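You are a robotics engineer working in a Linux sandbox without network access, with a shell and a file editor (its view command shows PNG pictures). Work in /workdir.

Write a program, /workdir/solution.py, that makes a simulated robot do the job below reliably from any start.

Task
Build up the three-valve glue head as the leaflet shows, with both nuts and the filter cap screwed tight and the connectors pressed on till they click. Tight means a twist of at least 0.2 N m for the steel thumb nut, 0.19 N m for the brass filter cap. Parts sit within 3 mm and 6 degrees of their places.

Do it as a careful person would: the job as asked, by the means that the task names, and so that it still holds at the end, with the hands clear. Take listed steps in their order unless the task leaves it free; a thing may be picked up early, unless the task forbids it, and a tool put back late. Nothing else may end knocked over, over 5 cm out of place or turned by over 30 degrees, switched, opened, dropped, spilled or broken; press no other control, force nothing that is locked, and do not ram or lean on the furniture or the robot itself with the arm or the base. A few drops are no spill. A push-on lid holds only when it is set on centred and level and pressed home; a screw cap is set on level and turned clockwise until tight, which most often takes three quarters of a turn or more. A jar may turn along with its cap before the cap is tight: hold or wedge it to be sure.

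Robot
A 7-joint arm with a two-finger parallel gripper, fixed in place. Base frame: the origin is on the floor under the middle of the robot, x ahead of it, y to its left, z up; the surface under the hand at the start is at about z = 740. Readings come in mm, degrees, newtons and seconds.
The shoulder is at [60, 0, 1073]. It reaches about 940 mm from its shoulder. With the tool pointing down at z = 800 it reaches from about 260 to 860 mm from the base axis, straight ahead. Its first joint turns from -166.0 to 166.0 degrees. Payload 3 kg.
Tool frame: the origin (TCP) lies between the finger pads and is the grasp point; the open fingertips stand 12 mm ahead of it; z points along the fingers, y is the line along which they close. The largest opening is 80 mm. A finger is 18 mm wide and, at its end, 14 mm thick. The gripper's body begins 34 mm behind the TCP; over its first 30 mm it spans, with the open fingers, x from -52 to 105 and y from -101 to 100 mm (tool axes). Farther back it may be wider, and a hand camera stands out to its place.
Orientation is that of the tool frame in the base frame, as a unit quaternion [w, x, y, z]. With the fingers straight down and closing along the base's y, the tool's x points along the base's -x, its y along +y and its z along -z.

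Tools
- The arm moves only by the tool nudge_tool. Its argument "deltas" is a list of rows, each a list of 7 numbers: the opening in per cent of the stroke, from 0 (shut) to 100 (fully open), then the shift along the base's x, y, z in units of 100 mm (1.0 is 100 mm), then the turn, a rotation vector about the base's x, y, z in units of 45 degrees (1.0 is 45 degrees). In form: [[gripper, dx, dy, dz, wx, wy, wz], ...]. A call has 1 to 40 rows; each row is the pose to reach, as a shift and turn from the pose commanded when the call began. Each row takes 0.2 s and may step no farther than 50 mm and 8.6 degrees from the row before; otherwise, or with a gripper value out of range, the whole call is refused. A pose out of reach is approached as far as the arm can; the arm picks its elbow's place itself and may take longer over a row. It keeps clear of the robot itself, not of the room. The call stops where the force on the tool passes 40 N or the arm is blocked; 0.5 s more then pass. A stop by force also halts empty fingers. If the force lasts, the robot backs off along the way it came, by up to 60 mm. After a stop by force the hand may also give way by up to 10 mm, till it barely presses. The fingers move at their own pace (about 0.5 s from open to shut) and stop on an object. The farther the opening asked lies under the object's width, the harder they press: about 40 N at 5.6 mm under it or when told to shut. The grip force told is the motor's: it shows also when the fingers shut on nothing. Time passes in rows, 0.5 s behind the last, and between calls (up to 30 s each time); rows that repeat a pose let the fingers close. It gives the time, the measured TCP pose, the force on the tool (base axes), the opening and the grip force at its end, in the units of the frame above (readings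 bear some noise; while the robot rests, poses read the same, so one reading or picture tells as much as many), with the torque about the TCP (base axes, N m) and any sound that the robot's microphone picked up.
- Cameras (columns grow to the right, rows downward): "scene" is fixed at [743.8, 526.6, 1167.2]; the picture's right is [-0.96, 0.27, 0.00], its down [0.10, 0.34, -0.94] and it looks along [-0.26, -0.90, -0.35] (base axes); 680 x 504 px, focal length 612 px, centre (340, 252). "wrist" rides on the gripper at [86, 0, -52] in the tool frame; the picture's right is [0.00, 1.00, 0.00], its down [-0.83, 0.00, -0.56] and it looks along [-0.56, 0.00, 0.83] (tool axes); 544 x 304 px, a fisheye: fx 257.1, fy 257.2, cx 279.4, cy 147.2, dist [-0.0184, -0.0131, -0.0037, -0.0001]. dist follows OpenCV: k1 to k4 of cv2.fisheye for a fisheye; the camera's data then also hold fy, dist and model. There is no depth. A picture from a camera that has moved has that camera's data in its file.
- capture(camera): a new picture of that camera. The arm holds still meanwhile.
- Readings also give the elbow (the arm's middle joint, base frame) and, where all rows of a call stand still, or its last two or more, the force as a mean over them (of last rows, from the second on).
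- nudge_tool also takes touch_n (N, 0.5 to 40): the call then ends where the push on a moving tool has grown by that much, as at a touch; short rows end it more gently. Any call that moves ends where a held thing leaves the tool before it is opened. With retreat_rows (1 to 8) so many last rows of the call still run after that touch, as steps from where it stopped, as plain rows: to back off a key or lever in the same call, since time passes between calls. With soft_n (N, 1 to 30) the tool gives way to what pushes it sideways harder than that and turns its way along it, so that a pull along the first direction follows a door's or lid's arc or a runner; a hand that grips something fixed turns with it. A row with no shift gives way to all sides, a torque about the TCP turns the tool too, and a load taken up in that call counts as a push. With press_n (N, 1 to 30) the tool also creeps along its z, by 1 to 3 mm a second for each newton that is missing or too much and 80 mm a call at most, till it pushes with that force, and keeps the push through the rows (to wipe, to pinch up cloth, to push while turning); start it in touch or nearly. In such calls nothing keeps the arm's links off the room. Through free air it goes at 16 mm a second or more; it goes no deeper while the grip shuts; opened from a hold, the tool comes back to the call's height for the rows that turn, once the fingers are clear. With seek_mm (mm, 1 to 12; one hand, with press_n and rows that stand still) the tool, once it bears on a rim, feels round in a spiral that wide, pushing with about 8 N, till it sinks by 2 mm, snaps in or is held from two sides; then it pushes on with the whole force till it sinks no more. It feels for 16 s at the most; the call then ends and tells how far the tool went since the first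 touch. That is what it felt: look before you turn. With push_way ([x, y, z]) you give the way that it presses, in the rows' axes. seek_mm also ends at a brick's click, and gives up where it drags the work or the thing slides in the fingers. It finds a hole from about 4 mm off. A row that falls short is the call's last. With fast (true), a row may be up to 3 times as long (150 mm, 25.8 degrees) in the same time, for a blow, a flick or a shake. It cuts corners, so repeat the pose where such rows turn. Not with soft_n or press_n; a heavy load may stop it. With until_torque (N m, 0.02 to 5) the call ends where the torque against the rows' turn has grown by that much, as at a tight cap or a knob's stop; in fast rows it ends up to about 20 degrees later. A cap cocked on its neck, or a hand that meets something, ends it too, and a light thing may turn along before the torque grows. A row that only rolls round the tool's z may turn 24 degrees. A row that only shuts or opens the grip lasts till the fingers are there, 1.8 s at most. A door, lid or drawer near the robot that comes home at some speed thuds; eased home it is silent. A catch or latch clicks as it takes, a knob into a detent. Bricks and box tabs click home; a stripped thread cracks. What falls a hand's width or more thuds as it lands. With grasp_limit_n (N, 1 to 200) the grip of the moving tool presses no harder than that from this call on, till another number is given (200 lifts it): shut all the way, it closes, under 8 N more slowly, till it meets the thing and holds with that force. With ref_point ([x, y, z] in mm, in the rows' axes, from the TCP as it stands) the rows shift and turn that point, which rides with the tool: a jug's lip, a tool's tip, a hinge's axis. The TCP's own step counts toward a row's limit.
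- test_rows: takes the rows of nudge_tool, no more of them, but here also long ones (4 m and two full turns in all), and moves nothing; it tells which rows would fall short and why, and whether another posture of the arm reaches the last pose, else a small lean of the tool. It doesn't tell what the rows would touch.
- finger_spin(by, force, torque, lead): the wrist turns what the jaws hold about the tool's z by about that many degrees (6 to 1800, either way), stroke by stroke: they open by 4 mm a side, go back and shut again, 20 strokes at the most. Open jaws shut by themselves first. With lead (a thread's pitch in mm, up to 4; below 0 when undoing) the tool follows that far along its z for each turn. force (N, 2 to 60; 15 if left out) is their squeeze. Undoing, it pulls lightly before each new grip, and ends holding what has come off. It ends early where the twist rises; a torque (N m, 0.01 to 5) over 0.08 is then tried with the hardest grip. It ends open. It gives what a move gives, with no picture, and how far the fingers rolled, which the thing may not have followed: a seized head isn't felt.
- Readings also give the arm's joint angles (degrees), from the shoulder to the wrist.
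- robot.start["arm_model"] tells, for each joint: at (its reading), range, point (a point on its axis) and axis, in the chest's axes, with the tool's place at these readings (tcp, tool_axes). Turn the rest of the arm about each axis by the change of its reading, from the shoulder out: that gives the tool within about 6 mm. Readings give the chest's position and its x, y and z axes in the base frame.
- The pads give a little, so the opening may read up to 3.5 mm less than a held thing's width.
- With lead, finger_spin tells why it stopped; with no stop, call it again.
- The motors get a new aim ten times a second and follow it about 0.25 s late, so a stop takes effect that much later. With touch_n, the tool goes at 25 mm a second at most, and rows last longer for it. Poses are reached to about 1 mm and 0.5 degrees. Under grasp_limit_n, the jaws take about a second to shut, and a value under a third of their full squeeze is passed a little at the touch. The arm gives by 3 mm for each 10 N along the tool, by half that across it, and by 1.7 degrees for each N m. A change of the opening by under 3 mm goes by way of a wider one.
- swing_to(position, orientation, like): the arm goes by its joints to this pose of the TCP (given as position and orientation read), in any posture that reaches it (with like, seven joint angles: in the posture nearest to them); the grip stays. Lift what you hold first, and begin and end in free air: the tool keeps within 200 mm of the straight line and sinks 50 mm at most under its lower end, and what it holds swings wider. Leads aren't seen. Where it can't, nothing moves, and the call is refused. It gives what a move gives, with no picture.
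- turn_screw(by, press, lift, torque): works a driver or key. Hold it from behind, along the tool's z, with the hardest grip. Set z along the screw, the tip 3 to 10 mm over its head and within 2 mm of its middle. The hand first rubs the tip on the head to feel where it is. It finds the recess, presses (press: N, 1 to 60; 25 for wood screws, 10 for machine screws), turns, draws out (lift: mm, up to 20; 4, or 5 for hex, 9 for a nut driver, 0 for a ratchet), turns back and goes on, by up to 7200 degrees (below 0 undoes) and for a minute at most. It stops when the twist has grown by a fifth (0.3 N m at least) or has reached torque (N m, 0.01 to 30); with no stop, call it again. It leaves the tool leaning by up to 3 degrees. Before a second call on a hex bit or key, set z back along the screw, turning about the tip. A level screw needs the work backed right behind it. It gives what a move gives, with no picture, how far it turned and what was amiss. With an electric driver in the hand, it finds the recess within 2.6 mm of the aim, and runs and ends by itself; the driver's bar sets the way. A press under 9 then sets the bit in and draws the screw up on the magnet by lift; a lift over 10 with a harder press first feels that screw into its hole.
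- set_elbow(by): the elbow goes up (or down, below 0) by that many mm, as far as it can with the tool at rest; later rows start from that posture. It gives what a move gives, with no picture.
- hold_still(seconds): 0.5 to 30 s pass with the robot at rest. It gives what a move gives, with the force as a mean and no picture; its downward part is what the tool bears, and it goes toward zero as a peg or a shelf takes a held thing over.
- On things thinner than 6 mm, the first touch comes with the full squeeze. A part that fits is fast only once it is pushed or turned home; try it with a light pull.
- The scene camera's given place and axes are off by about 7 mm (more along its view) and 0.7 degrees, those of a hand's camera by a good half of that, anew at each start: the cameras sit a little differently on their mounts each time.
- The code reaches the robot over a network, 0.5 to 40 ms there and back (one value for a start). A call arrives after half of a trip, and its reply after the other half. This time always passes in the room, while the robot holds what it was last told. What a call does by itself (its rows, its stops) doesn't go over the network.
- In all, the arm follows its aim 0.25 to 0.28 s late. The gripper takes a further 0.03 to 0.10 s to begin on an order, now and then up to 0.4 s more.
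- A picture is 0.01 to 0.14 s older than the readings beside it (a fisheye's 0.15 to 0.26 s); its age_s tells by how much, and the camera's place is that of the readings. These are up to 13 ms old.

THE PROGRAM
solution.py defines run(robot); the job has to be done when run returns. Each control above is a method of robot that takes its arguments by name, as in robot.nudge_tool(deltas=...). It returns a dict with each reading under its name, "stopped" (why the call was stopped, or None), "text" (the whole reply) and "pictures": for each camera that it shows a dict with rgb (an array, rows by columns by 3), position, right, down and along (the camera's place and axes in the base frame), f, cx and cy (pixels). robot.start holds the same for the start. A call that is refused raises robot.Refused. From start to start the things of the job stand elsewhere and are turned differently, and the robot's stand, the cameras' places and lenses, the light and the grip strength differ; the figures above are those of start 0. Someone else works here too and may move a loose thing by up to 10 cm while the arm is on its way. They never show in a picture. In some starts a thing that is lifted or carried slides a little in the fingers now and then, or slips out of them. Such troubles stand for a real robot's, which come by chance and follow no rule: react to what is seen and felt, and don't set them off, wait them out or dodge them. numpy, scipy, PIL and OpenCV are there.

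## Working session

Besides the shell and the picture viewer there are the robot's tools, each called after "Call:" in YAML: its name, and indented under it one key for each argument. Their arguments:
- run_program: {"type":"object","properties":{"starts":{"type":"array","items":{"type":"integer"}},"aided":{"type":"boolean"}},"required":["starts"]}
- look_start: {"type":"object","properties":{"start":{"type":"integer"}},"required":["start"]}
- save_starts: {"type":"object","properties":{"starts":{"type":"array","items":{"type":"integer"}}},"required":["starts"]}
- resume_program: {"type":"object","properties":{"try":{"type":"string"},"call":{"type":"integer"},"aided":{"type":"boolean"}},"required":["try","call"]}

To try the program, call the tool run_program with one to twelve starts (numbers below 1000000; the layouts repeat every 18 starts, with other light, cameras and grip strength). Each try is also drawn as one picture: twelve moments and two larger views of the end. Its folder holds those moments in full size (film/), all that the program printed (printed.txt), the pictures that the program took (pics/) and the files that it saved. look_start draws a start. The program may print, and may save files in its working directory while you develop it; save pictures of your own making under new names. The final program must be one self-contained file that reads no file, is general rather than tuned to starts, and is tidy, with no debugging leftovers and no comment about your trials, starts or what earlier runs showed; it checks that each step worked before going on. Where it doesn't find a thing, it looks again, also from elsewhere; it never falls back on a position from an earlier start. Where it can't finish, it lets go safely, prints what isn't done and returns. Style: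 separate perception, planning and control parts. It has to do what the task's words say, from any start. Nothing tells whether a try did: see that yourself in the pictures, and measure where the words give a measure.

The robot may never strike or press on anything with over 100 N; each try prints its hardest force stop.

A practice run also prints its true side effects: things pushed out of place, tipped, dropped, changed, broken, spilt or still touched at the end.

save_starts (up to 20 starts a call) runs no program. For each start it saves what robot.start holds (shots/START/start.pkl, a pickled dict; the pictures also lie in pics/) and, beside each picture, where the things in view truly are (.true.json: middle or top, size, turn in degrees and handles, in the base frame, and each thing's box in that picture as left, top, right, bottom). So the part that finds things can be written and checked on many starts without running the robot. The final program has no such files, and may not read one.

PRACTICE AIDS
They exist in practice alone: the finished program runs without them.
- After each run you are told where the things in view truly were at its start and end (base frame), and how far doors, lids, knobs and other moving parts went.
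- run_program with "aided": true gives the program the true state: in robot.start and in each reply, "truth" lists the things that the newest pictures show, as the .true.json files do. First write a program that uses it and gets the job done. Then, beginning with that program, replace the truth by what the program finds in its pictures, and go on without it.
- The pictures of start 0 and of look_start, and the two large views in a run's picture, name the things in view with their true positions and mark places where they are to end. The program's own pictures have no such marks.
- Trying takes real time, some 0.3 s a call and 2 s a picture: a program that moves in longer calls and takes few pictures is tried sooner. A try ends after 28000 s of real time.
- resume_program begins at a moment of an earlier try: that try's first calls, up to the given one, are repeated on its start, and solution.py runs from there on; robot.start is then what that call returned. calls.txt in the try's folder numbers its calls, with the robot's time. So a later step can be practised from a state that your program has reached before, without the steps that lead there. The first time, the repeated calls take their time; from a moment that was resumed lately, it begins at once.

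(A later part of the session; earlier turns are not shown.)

```bash
cd /workdir/dev; cat p1_core.py p2_kit.py
```

```text
"""Builds the three-valve glue head of the leaflet.

Lengths are in mm, angles in degrees, forces in N; poses are 4x4 matrices in the base frame.
The parts of this file: geometry, the models of the kit, perception, planning, control, the job.
"""
import copy
import functools
import itertools

import cv2
import numpy as np
from scipy import ndimage
from scipy.spatial.transform import Rotation

# ----------------------------------------------------------------------------------------------
# Geometry
# ----------------------------------------------------------------------------------------------

X, Y, Z = np.eye(3)


def unit(v):
    v = np.asarray(v, float)
    return v / (np.linalg.norm(v, axis=-1, keepdims=True) + 1e-12)


def shift(x=0.0, y=0.0, z=0.0):
    pose = np.eye(4)
    pose[:3, 3] = x, y, z
    return pose


def turn(axis, degrees):
    pose = np.eye(4)
    pose[:3, :3] = cv2.Rodrigues(np.radians(np.asarray(axis, float) * degrees))[0]
    return pose


def inverse(pose):
    out = np.eye(4)
    out[:3, :3] = pose[:3, :3].T
    out[:3, 3] = -pose[:3, 3] @ pose[:3, :3]
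    return out


def apply(pose, points):
    return np.asarray(points, float) @ pose[:3, :3].T + pose[:3, 3]


def nudged(pose, twist):
    """The pose after a shift and a turn (six numbers) in its own axes."""
    return pose @ shift(*twist[:3]) @ turn(twist[3:], 1.0)


def twist_of(pose):
    return np.r_[pose[:3, 3], Rotation.from_matrix(pose[:3, :3]).as_rotvec(degrees=True)]


def gap(a, b):
    """Shift and rotation vector, in base axes, that lead from pose a to pose b."""
    spin = Rotation.from_matrix(b[:3, :3] @ a[:3, :3].T).as_rotvec(degrees=True)
    return b[:3, 3] - a[:3, 3], spin


def between(a, b, share):
    move, spin = gap(a, b)
    pose = turn(spin, share) @ a
    pose[:3, 3] = a[:3, 3] + move * share
    return pose


def yaw_of(pose):
    return bearing(pose[:3, 0])


def bearing(point):
    return float(np.degrees(np.arctan2(point[1], point[0])))


def tilt_of(pose):
    return angle_between(pose[:3, 2], Z)


def angle_between(a, b):
    return float(np.degrees(np.arccos(np.clip(unit(a) @ unit(b), -1, 1))))


def wrap(degrees, period=360.0):
    return (degrees + period / 2) % period - period / 2


def lattice(*axes):
    """All combinations of the values along each axis, one point to a row."""
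    return np.stack(np.meshgrid(*axes, indexing='ij'), -1).reshape(-1, len(axes)).astype(float)


def distance(a, b):
    return float(np.linalg.norm(a[:3, 3] - b[:3, 3]))


class Solid:
    """A convex body: its bounding planes, its corners and sample points on its edges.

    An edge sample is a row of point, tangent and the normals of the two faces that meet there.
    """
    SIDES = 12

    def __init__(self, frame, planes=(), corners=(), edges=(), mantle=None):
        self.planes = np.reshape(planes, (-1, 4)) @ (inverse(frame) * np.outer((1, 1, 1, -1), (1, 1, 1, -1)))
        self.corners = apply(frame, np.reshape(corners, (-1, 3)))
        self.edges = np.concatenate([np.zeros((0, 4, 3)), *edges]) @ frame[:3, :3].T
        self.edges[:, 0] += frame[:3, 3]
        self.mantle = mantle and (frame, *mantle)


def box(x0, x1, y0, y1, z0, z1, step=3.0, edges='all', frame=np.eye(4)):
    low, high = np.array([x0, y0, z0], float), np.array([x1, y1, z1], float)
    planes = np.array([[*a, h] for a, h in zip(np.eye(3), high)]
                      + [[*-a, -l] for a, l in zip(np.eye(3), low)])
    samples = []
    for along in range(3):
        a, b = [k for k in range(3) if k != along]
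        count = max(2, int((high[along] - low[along]) / step))
        for sa, sb in itertools.product((-1, 1), repeat=2):
            if edges == 'none' or (edges == 'top' and (b, sb) != (2, 1)):
                continue
            rows = np.zeros((count, 4, 3))
            rows[:, 0, along] = np.linspace(low[along], high[along], count + 2)[1:-1]
            rows[:, 0, a] = high[a] if sa > 0 else low[a]
            rows[:, 0, b] = high[b] if sb > 0 else low[b]
            rows[:, 1, along], rows[:, 2, a], rows[:, 3, b] = 1, sa, sb
            samples.append(rows)
    corners = np.array(list(itertools.product((x0, x1), (y0, y1), (z0, z1))), float)
    return Solid(frame, np.resize(planes, (Solid.SIDES + 2, 4)), corners, samples)


def spokes(count):
    angles = (np.arange(count) + 0.5) * 2 * np.pi / count
    return np.stack([np.cos(angles), np.sin(angles), 0 * angles], 1)


def circle_samples(radius, z, face, wall):
    out = spokes(int(np.clip(2.2 * radius, 10, 36)))
    flat = face * Z + 0 * out
    return np.stack([radius * out + z * Z, np.cross(Z, out), flat, out if wall else flat], 1)


def rod(radius, z0, z1, frame=np.eye(4), rims=(True, True), sides=True):
    """A cylinder along the z of its frame; rims and sides tell which outlines show in pictures."""
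    offsets = np.r_[np.full(Solid.SIDES, radius * np.cos(np.pi / Solid.SIDES)), z1, -z0]
    planes = np.c_[np.vstack([spokes(Solid.SIDES), Z, -Z]), offsets]
    corners = np.vstack([radius * spokes(16) + z * Z for z in (z0, z1)])
    samples = [circle_samples(radius, z, face, True) for z, face, shown in zip((z0, z1), (-1, 1), rims) if shown]
    return Solid(frame, planes, corners, samples, (radius, z0, z1) if sides else None)


def rim(radius, z, frame=np.eye(4), face=1):
    """The edge of a hole or a spot on a flat face."""
    return Solid(frame, edges=[circle_samples(radius, z, face, False)])


class Shape:
    """A rigid thing made of convex solids."""

    def __init__(self, *solids):
        self.solids = [s for s in solids if len(s.planes)]
        self.planes = np.array([s.planes for s in self.solids])
        self.corners = np.vstack([s.corners for s in self.solids])
        self.edges = np.concatenate([s.edges for s in solids])
        self.mantles = [s.mantle for s in solids if s.mantle]
        ends = np.cumsum([len(s.corners) for s in self.solids])
        self.spans = [slice(a, b) for a, b in zip([0, *ends], ends)]
        self.middle = (self.corners.min(0) + self.corners.max(0)) / 2
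        self.sizes = np.sort(np.ptp(self.corners, axis=0))
        self.area = self.sizes[0] * self.sizes[1]
        self.radius = np.linalg.norm(self.corners - self.middle, axis=1).max()

    def outline(self, eye):
        """Points and tangents of the edges that face the eye, in the shape's own frame."""
        facing = np.einsum('nkj,nj->nk', self.edges[:, 2:], unit(eye - self.edges[:, 0])).max(1) > 0.02
        points, tangents = [self.edges[facing, 0]], [self.edges[facing, 1]]
        for frame, radius, z0, z1 in self.mantles:
            level = apply(inverse(frame), eye) * (1, 1, 0)
            near = radius / (np.linalg.norm(level) + 1e-9)
            if near < 0.8:
                heights = np.linspace(z0, z1, max(2, int((z1 - z0) / 2.5)) + 2)[1:-1, None] * Z
                for side in (-1, 1):
                    foot = near * unit(level) + side * np.sqrt(1 - near ** 2) * np.cross(Z, unit(level))
                    points.append(apply(frame, radius * foot + heights))
                    tangents.append(np.tile(frame[:3, 2], (len(heights), 1)))
        return np.vstack(points), np.vstack(tangents)

    def hides(self, eye, points, margin=-0.25):
        """Which points lie behind this shape (grown by margin), all in the shape's own frame."""
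        sight = eye - points
        length = np.linalg.norm(sight, axis=1)
        sight = sight / length[:, None]
        along = ((self.middle - points) * sight).sum(1)
        aside = np.linalg.norm(self.middle - points - along[:, None] * sight, axis=1)
        near = np.flatnonzero((aside < self.radius + abs(margin)) & (along > -self.radius))
        hidden = np.zeros(len(points), bool)
        if len(near):
            normals = self.planes[..., :3].reshape(-1, 3).T
            slack = self.planes[..., 3].ravel() + margin - points[near] @ normals
            rate = sight[near] @ normals + 1e-9
            size = (len(near), *self.planes.shape[:2])
            cross = (slack / rate).reshape(size)
            leaving = (rate > 0).reshape(size)
            enter = np.where(leaving, 0, cross).max(2).clip(0)
            leave = np.minimum(np.where(leaving, cross, np.inf).min(2), length[near, None])
            hidden[near] = (leave > enter + 0.05).any(1)
        return hidden

    def clearance(self, points):
        """About how far the points (own frame) are from the shape; below 0 inside it."""
        heights = np.einsum('nj,skj->nsk', points, self.planes[..., :3]) - self.planes[..., 3]
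        return heights.max(2).min(1)


class Body:
    """A shape at a pose."""

    def __init__(self, kind, pose, shape=None):
        self.kind = kind
        self.pose = pose
        self.shape = shape or SHAPES[kind]

    @property
    def place(self):
        return self.pose[:3, 3]

    @property
    def middle(self):
        return apply(self.pose, self.shape.middle)

    @property
    def points(self):
        return apply(self.pose, np.vstack([self.shape.corners, self.shape.edges[:, 0]]))

    def hides(self, eye, points, margin=-0.25):
        back = inverse(self.pose)
        return self.shape.hides(apply(back, eye), apply(back, points), margin)


# ----------------------------------------------------------------------------------------------
# The kit and the hand
#
# A part's frame has its origin in the middle of its foot, with z up as it is fitted. The manifold's
# origin is on the table under valve 2, with x toward the filter port and y away from its front.
# ----------------------------------------------------------------------------------------------

TABLE = 740.0
VALVES = (-65.0, 0.0, 65.0)
STUDS = (-32.5, 32.5)
PORT = 132.0
DECK = 56.0
RACK_SLOTS = [shift(x, 0, 4) for x in (-45, 0, 45)]
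SOCKET = shift(0, -31, 10)
GLAND = shift(z=13.9) @ turn(X, 90)
THREAD_LEAD = 1.5
FINGER = 14.5
LEAFLET_HALF_WIDTH, LEAFLET_LEAN = 213.3, turn(X, -27.7)

SHAPES = {
    'manifold': Shape(
        box(-93, 157, -23, 23, 32, 56.3, edges='top'), box(-93, 157, -20, 20, 0, 32, edges='none'),
        box(-124, 188, -34.5, 34.5, 0, 3, step=6),
        *[rod(3.9, 56, 126.3, shift(x), rims=(False, True)) for x in STUDS],
        *[rod(6.3, 56, 68, shift(x)) for x in VALVES], *[rim(3.5, 68, shift(x)) for x in VALVES],
        rod(15.6, 56, 68, shift(PORT)), rim(11.4, 68, shift(PORT))),
    'deck': Shape(box(-93, 157, -23, 23, 0, 0.3)),
    'leaflet': Shape(box(-LEAFLET_HALF_WIDTH, LEAFLET_HALF_WIDTH, 0, 2, 0, 305, step=10, frame=LEAFLET_LEAN),
                     box(-LEAFLET_HALF_WIDTH, LEAFLET_HALF_WIDTH, 2, 175, 0, 1, edges='none')),
    'rack': Shape(box(-69.2, 69.2, -18, 18, 0, 28.6)),
    'seal': Shape(rod(12.9, 0, 8), rim(7.9, 8), rim(7.9, 0, face=-1)),
    'plunger': Shape(rod(6, 24.5, 49, rims=(True, False)), rod(4.45, 49, 50.3, rims=(False, True), sides=False),
                     rod(6, 31.6, 42.5, sides=False), rod(2, 6, 24.5, rims=(False, False)),
                     rod(0.8, 0, 6, rims=(False, False), sides=False)),
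    'tube': Shape(rod(13.9, 0, 6.1), rod(9.4, 6, 37.8), rod(4, 37.8, 48.4, rims=(True, False)),
                  rod(2.2, 48.4, 51.2, rims=(False, True), sides=False)),
    'coil': Shape(box(-16.8, 16.8, -16.8, 16.8, 0, 34.1), rim(10.1, 34.1), box(-10.8, 10.8, -42.7, -16.8, 0, 9.9),
                  box(-6.1, 6.1, -34.7, -27.3, 9.9, 15.8, step=2)),
    'bar': Shape(box(-78.9, 78.9, -11.9, 11.9, 0, 9.8), *[rim(5.1, 9.8, shift(x)) for x in VALVES],
                 *[rim(4.7, 9.8, shift(x)) for x in STUDS]),
    'nut': Shape(rod(13.4, 6.1, 15.6), rim(4.3, 15.6), rod(7.6, 0, 6.1, rims=(True, False))),
    'connector': Shape(box(-10.8, 10.8, -10.7, 10.7, 1, 23.5), box(-10, 10, -10, 10, 0, 1, edges='none'), rim(2.5, 25),
                       rod(6.2, 10.7, 16.5, GLAND), rod(5.7, 16.5, 19.3, GLAND, rims=(False, False)),
                       rod(4.1, 19.3, 20.7, GLAND, rims=(False, True), sides=False)),
    'filter': Shape(rod(10.4, 0, 46.2), rim(7.9, 46.2)),
    'cap': Shape(rod(19.9, 0, 39.8), rod(16.6, 39.8, 43, rims=(False, True), sides=False), rim(16, 0, face=-1)),
}

# The colour that fills a thing's silhouette, and the colour that is not to be seen right round it.
COLOURS = {'deck': ('white', 'white'), 'rack': ('white', 'white'),
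           'seal': ('blue', 'blue'), 'bar': ('red', 'red'), 'tube': ('brass', 'brass'), 'cap': ('brass', 'brass'),
           'coil': ('thing', 'grey'), 'connector': ('grey', 'grey'), 'nut': ('grey', 'grey'),
           'filter': ('steel', 'grey'), 'plunger': ('steel', 'grey')}

# Marks that tell which way round a thing stands: the connector's gland and the coil's contact, as colour and spots.
MARKS = {'connector': ('dark', apply(GLAND, np.vstack([r * spokes(8) + z * Z
                                                       for r, z in ((2.5, 20.8), (5.8, 18), (6.3, 14))]))),
         'coil': ('brass', lattice((-4, -2, 0, 2, 4), (-33, -31, -29), [16]))}

# After how many degrees about its z a thing is the same again; 0 for round things.
PERIODS = {'deck': 180, 'rack': 180, 'bar': 180, 'coil': 360, 'connector': 360}


class Grip:
    """Where the pads may bite: a point of the part, the hand's turn about its z, the width there, and a cost."""

    def __init__(self, point, yaw, width, cost=0.0):
        self.frame, self.width, self.cost = shift(*point) @ turn(Z, yaw), width, cost


class Part:
    """How a kind of part is fitted and handled.

    seats: its places on the manifold. mouth: how far over its seat it first meets what guides it.
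    lies: turns into its other rests. thread: how far over its seat it comes to rest before it is turned.
    """

    def __init__(self, name, seats, mouth, grips, lies=(), squeeze=35.0, thread=0.0):
        self.name, self.seats, self.mouth, self.grips = name, seats, mouth, grips
        self.lies, self.squeeze, self.thread = list(lies), squeeze, thread


ON_SIDES = [turn(Y, 90), turn(Y, -90), turn(X, -90)]
UPSIDE_DOWN = turn(Y, 180)

# In the order of the leaflet.
PARTS = {
    'seal': Part('seal', [shift(x, 0, DECK) for x in VALVES], 12, [Grip((0, 0, 7), 0, 25.8)], [turn(Y, 90)]),
    'plunger': Part('plunger needle', [shift(x, 0, 46) for x in VALVES], 22, [Grip((0, 0, 38), 0, 12), Grip((0, 0, 45), 0, 12, 25)],
                    [turn(Y, 90)]),
    'tube': Part('core tube', [shift(x, 0, 64) for x in VALVES], 32, [Grip((0, 0, 27), 0, 18.8), Grip((0, 0, 34), 0, 18.8, 25)],
                 [turn(Y, 96.5)]),
    'coil': Part('valve coil', [shift(x, 0, 70) for x in VALVES], 34,
                 [*[Grip((0, 0, 26), yaw, 33.6) for yaw in (0, 180)],
                  *[Grip((0, 0, 22), yaw, 33.6) for yaw in (90, 270)]], [*ON_SIDES, UPSIDE_DOWN]),
    'bar': Part('clamp bar', [shift(0, 0, 104)], 22,
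                [Grip((x, 0, 7.5), 0, 23.8, abs(x)) for x in (0, -16, 16, -50, 50, -68, 68)]),
    'nut': Part('thumb nut', [shift(x, 0, 114) for x in STUDS], 12, [Grip((0, 0, 11.5), 0, 26.4)],
                [UPSIDE_DOWN, turn(Y, 90), turn(Y, 50)], thread=7.3),
    'connector': Part('connector', [shift(x, 0, 70) @ SOCKET for x in VALVES], 8,
                      [Grip((0, 0, 14), 90, 21.4), Grip((0, 0, 14), 270, 21.4, 15),
                       *[Grip((0, -4.9, 14), yaw, 31.2, 30) for yaw in (0, 180)]], [*ON_SIDES, UPSIDE_DOWN]),
    'filter': Part('filter screen', [shift(PORT, 0, 44)], 24, [Grip((0, 0, 34), 0, 21.2), Grip((0, 0, 42), 0, 21.2, 25)],
                   [turn(Y, 90)], squeeze=20.0),
    'cap': Part('filter cap', [shift(PORT, 0, DECK)], 12, [Grip((0, 0, 35), 0, 39.8)], [turn(Y, 90), UPSIDE_DOWN],
                thread=5.0),
}
STEPS = [(kind, index) for kind, part in PARTS.items() for index in range(len(part.seats))]


def name_of(kind, index):
    return PARTS[kind].name + f' {index + 1}' * (len(PARTS[kind].seats) > 1)


class Rest:
    """A way for a thing to lie on a level: its turn from upright, its middle's height and the yaws to try."""

    def __init__(self, kind, spin=np.eye(4)):
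        shape = SHAPES[kind]
        self.turn = spin
        self.height = -apply(spin, shape.corners - shape.middle)[:, 2].min()
        period = PERIODS.get(kind, 0) if abs(spin[2, 2]) > 0.99 else 360
        step = min(12.0, np.degrees(0.25 * shape.sizes[1] / shape.radius))
        self.yaws = np.linspace(0, period, int(period / step) + 1, endpoint=False)


def hand_shape(width):
    """The fingers and the underside of the gripper, a little too large, as they hide things."""
    solids = [box(-24, 24, -102, 102, -100, -32, edges='none')]
    for side in (1, -1):
        solids.append(box(-10.5, 10.5, *sorted([side * (width / 2 - 1.5), side * (width / 2 + 16)]), -14, 13.5,
                          edges='none'))
        solids.append(box(-12, 12, *sorted([side * width / 2, side * (width / 2 + 28)]), -40, -10, edges='none'))
    return Shape(*solids)


def skin(x0, x1, y0, y1, z0, z1, pitch):
    """Points on the faces of a box."""
    low, high = np.array([x0, y0, z0]), np.array([x1, y1, z1])
    points = lattice(*[np.linspace(a, b, int(abs(b - a) / pitch) + 2) for a, b in zip(low, high)])
    return points[((points == low) | (points == high)).any(1)]


@functools.lru_cache(64)
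def hand_points(width):
    """Points all over the hand in the tool frame: fingers, body, the box on its back, the camera and its arm."""
    finger = np.vstack([skin(-9, 9, 0, FINGER, -6, 12, 4), skin(-10, 10, 0, 21, -11, -6, 5),
                        skin(-10.5, 10.5, 0, 26.5, -34, -11, 6)]) + width / 2 * Y
    return np.vstack([finger, finger * (1, -1, 1), skin(-18.5, 18.5, -102, 102, -62, -31, 7),
                      skin(-32, 32, -102, 102, -105, -64, 12), skin(-53, -28, -16, 16, -80, -41, 6),
                      skin(76, 113, -14, 14, -90, -44, 8), skin(31, 76, -8, 8, -105, -62, 10)])
```

```bash
cd /workdir/dev; cat p3_view.py p3b_find.py
```

```text
# ----------------------------------------------------------------------------------------------
# Perception: cameras and the fitting of shapes to edges
# ----------------------------------------------------------------------------------------------


def ramp(values, zero, one):
    return np.clip((values - zero) / (one - zero), 0, 1)


def colour_maps(image, valid):
    """For each material, how much each pixel looks like it (0 to 255), judged against the green table top."""
    logs = np.log(cv2.GaussianBlur(image, (0, 0), 0.6) + 12)
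    tones = np.dstack([logs[..., 0] - logs[..., 1], logs[..., 2] - logs[..., 1], logs[..., 1]])
    lit = tones[valid & (image[..., 1] > 45)]
    counts, reds, blues = np.histogram2d(lit[:, 0], lit[:, 1], 70, [(-0.6, 0.1), (-0.5, 0.2)])
    greenish = np.add.outer(reds[1:], blues[1:]) < -0.16
    peak = np.unravel_index(np.argmax(ndimage.gaussian_filter(counts * greenish, 1.5)), counts.shape)
    ground = np.array([reds[peak[0]] + 0.005, blues[peak[1]] + 0.005])
    red, blue = np.moveaxis(tones[..., :2] - ground, 2, 0)
    plain = np.float32(valid & (np.abs(red - blue) < 0.1) & (np.abs(red + blue + 0.08) < 0.15))
    usual = np.r_[ground, np.median(tones[plain > 0, 2]) if plain.any() else 4.8]

    def spread(values):
        return cv2.resize(cv2.GaussianBlur(values[::4, ::4], (0, 0), 5), image.shape[1::-1])

    local = (spread(tones * plain[..., None]) + 0.02 * usual) / (spread(plain)[..., None] + 0.02)
    red, blue, light = np.moveaxis((tones - local).astype(np.float32), 2, 0)
    maps = {'red': ramp(red, 0.45, 0.7) * ramp(red + blue, 0.3, 0.55),
            'blue': ramp(blue - red, 0.2, 0.45) * ramp(blue, 0.12, 0.3) * ramp(light + blue, -1.2, -0.9)}
    maps['brass'] = ramp(red - blue, 0.15, 0.35) * ramp(light + red, -1.2, -0.8) * (1 - maps['red'])
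    pale = np.maximum(ramp(red + blue, 0.04, 0.16), ramp(np.abs(light + 0.1), 0.45, 0.8))
    maps['grey'] = pale * (1 - np.max(list(maps.values()), 0))
    maps['thing'] = np.max(list(maps.values()), 0)
    maps['white'] = maps['thing'] * ramp(light, -0.1, 0.15)
    maps['steel'] = np.maximum(maps['grey'], ramp(light, -0.2, -0.45) * (1 - maps['thing']))
    maps['dark'] = ramp(light, -0.55, -0.95)
    maps['table'] = (1 - maps['thing']) * ramp(red + blue, 0.1, 0.05)
    return {colour: np.uint8(255 * values + 0.5) for colour, values in maps.items()}


class Mount:
    """How the hand camera really sits, as a correction of the place that is told for it."""
    DOUBT = (3, 3, 3, 0.5, 0.5, 0.5, 0.003)

    def __init__(self):
        self.correction = np.eye(4)
        self.zoom = 1.0


class View:
    """A picture with its camera and, for the hand camera, the state of the hand."""
    FIELD = np.radians(58)
    WOBBLE = (0.15, 0.15, 0.15, 0.04, 0.04, 0.04)

    def __init__(self, picture, mount=None, tool=None, width=80.0):
        left, _, right = np.linalg.svd(np.array([picture[k] for k in ('right', 'down', 'along')], float).T)
        self.told = shift(*picture['position'])
        self.told[:3, :3] = left @ right
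        self.mount = mount or Mount()
        self.wobble = np.eye(4)
        self.focal = np.array([picture['f'], picture.get('fy', picture['f'])], float)
        self.centre = np.array([picture['cx'], picture['cy']], float)
        self.dist = np.array(picture['dist']) if picture.get('model') == 'fisheye' else None
        self.image = np.asarray(picture['rgb'])[..., :3].astype(np.float32)
        self.tool = tool
        self.fingers = [] if tool is None else [Body('hand', tool, hand_shape(width))]
        self.covers = {}

    def gain(self):
        """What makes up for the fainter edges in the shade."""
        return np.clip(110 / (cv2.GaussianBlur(self.image.max(2), (0, 0), 6) + 10), 1, 2.5)

    def maps(self):
        return colour_maps(self.image, self.free(()) > 0)

    def shows(self, colour):
        return self.maps[colour] * np.float32(1 / 255)

    def free(self, bodies):
        """1 where the picture shows neither the hand nor any of the bodies, else 0."""
        height, width = self.image.shape[:2]
        coarse = np.dstack(np.meshgrid(np.arange(0, width, 2), np.arange(0, height, 2)))
        covered, far = ~self.frames(coarse, 0), None
        for body in (*self.fingers, *bodies):
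            key = body.kind, body.pose.tobytes()
            if key not in self.covers:
                far = self.eye + 3000 * self.rays(coarse).reshape(-1, 3) if far is None else far
                self.covers[key] = body.hides(self.eye, far, 1.5).reshape(covered.shape)
            covered = covered | self.covers[key]
        return cv2.resize(np.float32(~covered), (width, height), interpolation=cv2.INTER_NEAREST)

    def scale(self, point):
        """Pixels to a mm at the point."""
        return self.focal[0] / np.linalg.norm(point - self.eye)

    @property
    def pose(self):
        return self.told @ self.mount.correction @ self.wobble

    @property
    def eye(self):
        return self.pose[:3, 3]

    def bend(self, angle):
        k, square = self.dist, angle * angle
        return 1 + square * (k[0] + square * (k[1] + square * (k[2] + square * k[3])))

    def pixels(self, local):
        side = np.hypot(local[..., 0], local[..., 1]) + 1e-9
        if self.dist is None:
            scale = 1 / np.maximum(local[..., 2], 1e-3)
        else:
            angle = np.minimum(np.arctan2(side, local[..., 2]), 1.3)
            scale = angle * self.bend(angle) / side
        return local[..., :2] * scale[..., None] * self.focal * self.mount.zoom + self.centre

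    def project(self, points):
        return self.pixels(apply(inverse(self.pose), points))

    def rays(self, pixels):
        flat = (np.asarray(pixels, float) - self.centre) / self.focal / self.mount.zoom
        side = np.linalg.norm(flat, axis=-1, keepdims=True) + 1e-9
        angle = np.arctan(side) if self.dist is None else np.minimum(side, 1.15)
        if self.dist is not None:
            for _ in range(6):
                angle = np.minimum(side, 1.15) / self.bend(angle)
        return np.concatenate([flat / side * np.sin(angle), np.cos(angle)], -1) @ self.pose[:3, :3].T

    def on_level(self, pixels, z):
        rays = self.rays(pixels)
        return self.eye + rays * ((z - self.eye[2]) / np.minimum(rays[..., 2:], -1e-3))

    def frames(self, pixels, border=3):
        height, width = self.image.shape[:2]
        inside = ((pixels >= border) & (pixels <= (width - 1 - border, height - 1 - border))).all(-1)
        if self.dist is not None:
            inside &= np.linalg.norm((pixels - self.centre) / self.focal, axis=-1) < self.FIELD - border / self.focal[0]
        return inside

    def sees(self, points, others=()):
        seen = self.frames(self.project(points))
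        for body in (*self.fingers, *others):
            index = np.flatnonzero(seen)
            if len(index):
                seen[index] = ~body.hides(self.eye, points[index])
        return seen


def sample(image, pixels, how=cv2.INTER_LINEAR, border=cv2.BORDER_REPLICATE):
    pixels = np.asarray(pixels, np.float32)
    grid = pixels if pixels.ndim == 3 else pixels[None]
    values = cv2.remap(image, grid[..., 0], grid[..., 1], how, borderMode=border)
    return values if pixels.ndim == 3 else values[0]


def match_edges(view, body, others, span):
    """Seeks the picture's edge across each visible outline point of the body, up to span pixels off.

    Gives the points, the edge normals in the picture, the offsets found and their weights.
    """
    eye = view.eye
    local, tangents = body.shape.outline(apply(inverse(body.pose), eye))
    points = apply(body.pose, local)
    seen = view.sees(points, [body] + [o for o in others if o is not body])
    if not seen.any():
        return np.zeros((0, 3)), np.zeros((0, 2)), np.zeros(0), np.zeros(0)
    points, tangents = points[seen], tangents[seen] @ body.pose[:3, :3].T
    pixels = view.project(points)
    along = unit(view.project(points + 0.1 * tangents) - pixels)
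    across = np.stack([along[:, 1], -along[:, 0]], 1)
    steps = np.arange(-span - 1, span + 1.01, 0.25)
    line = pixels[:, None] + steps[:, None] * across[:, None]
    profile = sum(sample(view.image, line + k * along[:, None], cv2.INTER_CUBIC) for k in (-1, 0, 1)) / 3
    slope = np.linalg.norm(profile[:, 4:] - profile[:, :-4], axis=2) * sample(view.gain, pixels)[:, None]
    steps = steps[3:-3]
    before, here, after = slope[:, :-2], slope[:, 1:-1], slope[:, 2:]
    merit = np.sqrt(np.minimum(here, 90)) * np.exp(-(steps / span) ** 2) * ((here >= before) & (here >= after))
    pick = np.arange(len(points)), merit.argmax(1)
    curve = np.minimum(before[pick] - 2 * here[pick] + after[pick], -1e-6)
    offsets = steps[pick[1]] + 0.125 * np.clip((before[pick] - after[pick]) / curve, -1, 1)
    weights = np.clip((here[pick] - 5) / 20, 0, 1) * (merit[pick] > 0)
    return points, across, offsets, weights


def edge_rates(view, frame, points, across):
    """How far the edges move in the picture as the points follow a twist of the frame."""
    pixels = view.project(points)
    pull = np.stack([((view.project(points + 0.02 * axis) - pixels) * across).sum(1) / 0.02
                     for axis in frame[:3, :3].T], 1)
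    return np.c_[pull, np.cross(apply(inverse(frame), points), pull) * np.pi / 180]


def trust(offsets, weights, span):
    return weights / (1 + (offsets / np.maximum(0.45, 0.3 * span)) ** 2) ** 2 / 0.5 ** 2


def agreement(offsets, weights):
    return float(np.mean(weights * np.exp(-(offsets / 0.9) ** 2)))


def fit(body, views, doubt, others=(), off=3.0, frame=None):
    """Moves the body, which may be some mm off, till its outline lies on the edges of the views.

    doubt: how unsure its pose is, as six standard deviations in the frame (level and at its middle if left out).
    Gives the share of the outline that found an edge.
    """
    first = shift(*body.middle) if frame is None else frame
    frame, local = first, inverse(first) @ body.pose
    stiffness = np.diag(1 / np.maximum(doubt, 1e-3) ** 2)
    for narrowing in (1, 0.65, 0.4, 0):
        blocks = []
        for view in views:
            span = round(float(np.clip(narrowing * off * view.scale(body.middle), 1.5 + narrowing, 14)) * 4) / 4
            points, across, offsets, weights = match_edges(view, body, others, span)
            if len(points):
                blocks.append((edge_rates(view, frame, points, across), offsets, weights, np.full(len(points), span)))
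        if sum(len(block[1]) for block in blocks) < 8:
            return 0.0
        rates, offsets, weights, spans = (np.concatenate(part) for part in zip(*blocks))
        drift, step = twist_of(inverse(first) @ frame), np.zeros(6)
        for width in (2 * spans, spans, spans):
            weighed = rates.T * trust(offsets - rates @ step, weights, width)
            step = np.linalg.solve(weighed @ rates + stiffness, weighed @ offsets - stiffness @ drift)
        frame = nudged(frame, step)
        body.pose = frame @ local
    return agreement(offsets - rates @ step, weights)


def calibrate(views, bodies, doubts, spans=(4, 3, 2, 1.5, 1.5)):
    """Fits the camera's mount together with the bodies and the small pose errors of each view."""
    mount = views[0].mount
    sigma = np.r_[Mount.DOUBT, np.ravel(doubts), np.tile(View.WOBBLE, len(views))]
    stiffness = np.diag(1 / np.maximum(sigma, 1e-4) ** 2)
    firsts = [b.pose for b in bodies]
    for span in spans:
        blocks = []
        for (v, view), (b, body) in itertools.product(enumerate(views), enumerate(bodies)):
            points, across, offsets, weights = match_edges(view, body, bodies, span)
            if len(points):
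                rates = np.zeros((len(points), len(sigma)))
                at = 7 + 6 * (len(bodies) + v)
                rates[:, :6] = rates[:, at:at + 6] = -edge_rates(view, view.pose, points, across)
                rates[:, 6] = ((view.project(points) - view.centre) * across).sum(1)
                rates[:, 7 + 6 * b:13 + 6 * b] = edge_rates(view, body.pose, points, across)
                blocks.append((rates, offsets, weights))
        rates, offsets, weights = (np.concatenate(part) for part in zip(*blocks))
        drift = np.concatenate([twist_of(mount.correction), [mount.zoom - 1]]
                               + [twist_of(inverse(f) @ b.pose) for f, b in zip(firsts, bodies)]
                               + [twist_of(view.wobble) for view in views])
        step = np.zeros(len(sigma))
        for width in (2 * span, span, span):
            weighed = rates.T * trust(offsets - rates @ step, weights, width) / 4
            step = np.linalg.solve(weighed @ rates + stiffness, weighed @ offsets - stiffness @ drift)
        mount.correction, mount.zoom = nudged(mount.correction, step[:6]), mount.zoom + step[6]
        twists = step[7:].reshape(-1, 6)
        for body, twist in zip(bodies, twists):
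            body.pose = nudged(body.pose, twist)
        for view, twist in zip(views, twists[len(bodies):]):
            view.wobble = nudged(view.wobble, twist)
    return agreement(offsets - rates @ step, weights)


# ----------------------------------------------------------------------------------------------
# Perception: silhouettes and the search for things
# ----------------------------------------------------------------------------------------------


class Window:
    """A small, straight picture cut out of a view, centred on a point and scaled in mm at that point."""
    BAND = cv2.getStructuringElement(cv2.MORPH_ELLIPSE, (7, 7))

    def __init__(self, view, centre, half, pitch):
        self.eye, self.pitch = view.eye, pitch
        self.range = np.linalg.norm(centre - self.eye)
        along = (centre - self.eye) / self.range
        right = unit(np.cross(along, view.pose[:3, 1]))
        self.axes = np.array([right, np.cross(along, right), along])
        steps = np.arange(-half, half + 1) * pitch
        self.pixels = view.project(centre + np.dstack(np.meshgrid(steps, steps)) @ self.axes[:2])

    def place(self, points):
        """Where points show, in pixels from the window's middle."""
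        local = (points - self.eye) @ self.axes.T
        return local[..., :2] * (self.range / self.pitch / np.maximum(local[..., 2:], 0.2 * self.range))

    def stencil(self, body, half):
        """Weights for the body's silhouette and for a narrow band round it, each summing to 1."""
        mask = np.zeros((2 * half + 1, 2 * half + 1), np.uint8)
        spots = ((self.place(apply(body.pose, body.shape.corners)) + half) * 16).astype(np.int32)
        for part in body.shape.spans:
            cv2.fillConvexPoly(mask, cv2.convexHull(spots[part]), 1, cv2.LINE_4, 4)
        band = cv2.dilate(mask, self.BAND) - mask
        return [layer * np.float32(1 / max(1, cv2.countNonZero(layer))) for layer in (mask, band)]


class Evidence:
    """What some views show of one kind of thing, leaving out what the bodies already known explain."""

    def __init__(self, kind, views, known):
        self.kind, self.shape, self.views, self.known = kind, SHAPES[kind], views, known
        self.pitch = float(np.clip(self.shape.radius / 18, 1, 6))
        self.reach = float(np.clip(0.4 * self.shape.radius, 12, 50))
        self.layers = []
        inner, outer = COLOURS[kind]
        for view in views:
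            free = view.free(known)
            self.layers.append(cv2.merge([view.shows(inner) * free, -view.shows(outer) * free, free]))

    def hints(self, frame, half_x, half_y, height, allowed):
        """Spots in a rectangle round the frame's origin where the views agree on a patch of the thing's colour."""
        breadth = self.shape.sizes[1]
        pitch = breadth / 6
        xs, ys = np.arange(-half_x, half_x, pitch), np.arange(-half_y, half_y, pitch)
        points = apply(frame, lattice(xs, ys, [0])).reshape(len(xs), len(ys), 3) * (1, 1, 0) + height * Z
        votes = sum(sample(layers, view.project(points), border=cv2.BORDER_CONSTANT)
                    for view, layers in zip(self.views, self.layers))
        near, far = (cv2.GaussianBlur(votes, (0, 0), spread) for spread in (1.5, 6))
        hope = near[..., 0] / (near[..., 2] + 0.3) - 1.6 * far[..., 0] / (far[..., 2] + 0.3)
        hopeful = (hope > 0.12) & allowed(points)
        points, hope, spots = points[hopeful], hope[hopeful], []
        while len(hope) and len(spots) < 40:
            spots.append(points[hope.argmax()])
            apart = np.linalg.norm(points - spots[-1], axis=1) > 1.3 * self.reach
            points, hope = points[apart], hope[apart]
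        return spots

    def scores(self, centre, turns, offsets):
        """How well the silhouettes match (1 at best), for each turn and each offset of the middle from centre."""
        half = int(1.15 * self.shape.radius / self.pitch) + 4
        spare = int(1.3 * np.linalg.norm(offsets, axis=-1).max() / self.pitch) + 1
        cuts = []
        for view, layers in zip(self.views, self.layers):
            if view.frames(view.project(centre), -0.5 * self.shape.radius * view.scale(centre)):
                window = Window(view, centre, half + spare, self.pitch)
                cut = sample(layers, window.pixels, border=cv2.BORDER_CONSTANT)
                cuts.append((cut[..., 2].mean() ** 2 / window.range, window, cut))
        cuts = sorted(cuts, key=lambda entry: -entry[0])[:4]
        bodies = [Body(self.kind, shift(*centre) @ t @ shift(*-self.shape.middle)) for t in turns]
        total, weight = np.zeros((2, len(turns), *offsets.shape[:2]))
        for _, window, cut in cuts:
            spots = window.place(centre + offsets) + spare
            votes, free = np.ascontiguousarray(cut[..., :2]), np.ascontiguousarray(cut[..., 2])
            for k, body in enumerate(bodies):
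                inside, band = window.stencil(body, half)
                total[k] += sample(cv2.matchTemplate(votes, cv2.merge([inside, band]), cv2.TM_CCORR), spots)
                weight[k] += sample(cv2.matchTemplate(free, inside, cv2.TM_CCORR), spots)
        return total / np.maximum(weight, 0.8 + 0.4 * (len(cuts) > 1))

    def likeness(self, body):
        return float(self.scores(body.middle, [shift(*-body.place) @ body.pose], np.zeros((1, 1, 3)))[0, 0, 0])

    def marked(self, body):
        """Whether the body's mark is where its pose has it: 1 if so, 0 if not, a half where it is hidden."""
        colour, spots = MARKS[self.kind]
        spots, votes = apply(body.pose, spots), [0.5] * 4
        for view in self.views:
            votes += list(sample(view.shows(colour), view.project(spots))[view.sees(spots, [body, *self.known])])
        return float(np.mean(votes))

    def merit(self, body, share):
        """How sure it is that the body is there, given the share of its outline that lies on edges.

        Silhouettes only count against the table.
        """
        raised = body.points[:, 2].min() > TABLE + 3.5
        merit = share * (0.65 if raised else self.likeness(body) + 0.3)
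        return merit * (0.6 + 0.5 * self.marked(body)) if self.kind in MARKS else merit

    def matches(self, spots, rests, level=TABLE):
        """For each spot and rest, the body on the level nearby whose silhouettes match best, with its score."""
        steps = np.linspace(-self.reach, self.reach, 2 * int(self.reach / self.pitch) + 1)
        offsets = lattice(steps, steps, [0]).reshape(len(steps), len(steps), 3)
        found = []
        for spot, rest in itertools.product(spots, rests):
            turns = [turn(Z, yaw) @ rest.turn for yaw in rest.yaws]
            centre = np.array([spot[0], spot[1], level + rest.height])
            for _ in range(2):
                scores = self.scores(centre, turns, offsets)
                k, i, j = np.unravel_index(scores.argmax(), scores.shape)
                centre = centre + offsets[i, j]
                if scores[k, i, j] < 0.35 or np.abs(offsets[i, j]).max() < self.reach - 0.1:
                    break
            if scores[k, i, j] > 0.25:
                pose = shift(*centre) @ turns[k] @ shift(*-self.shape.middle)
                found.append((scores[k, i, j], Body(self.kind, pose)))
        return sorted(found, key=lambda entry: -entry[0])
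```

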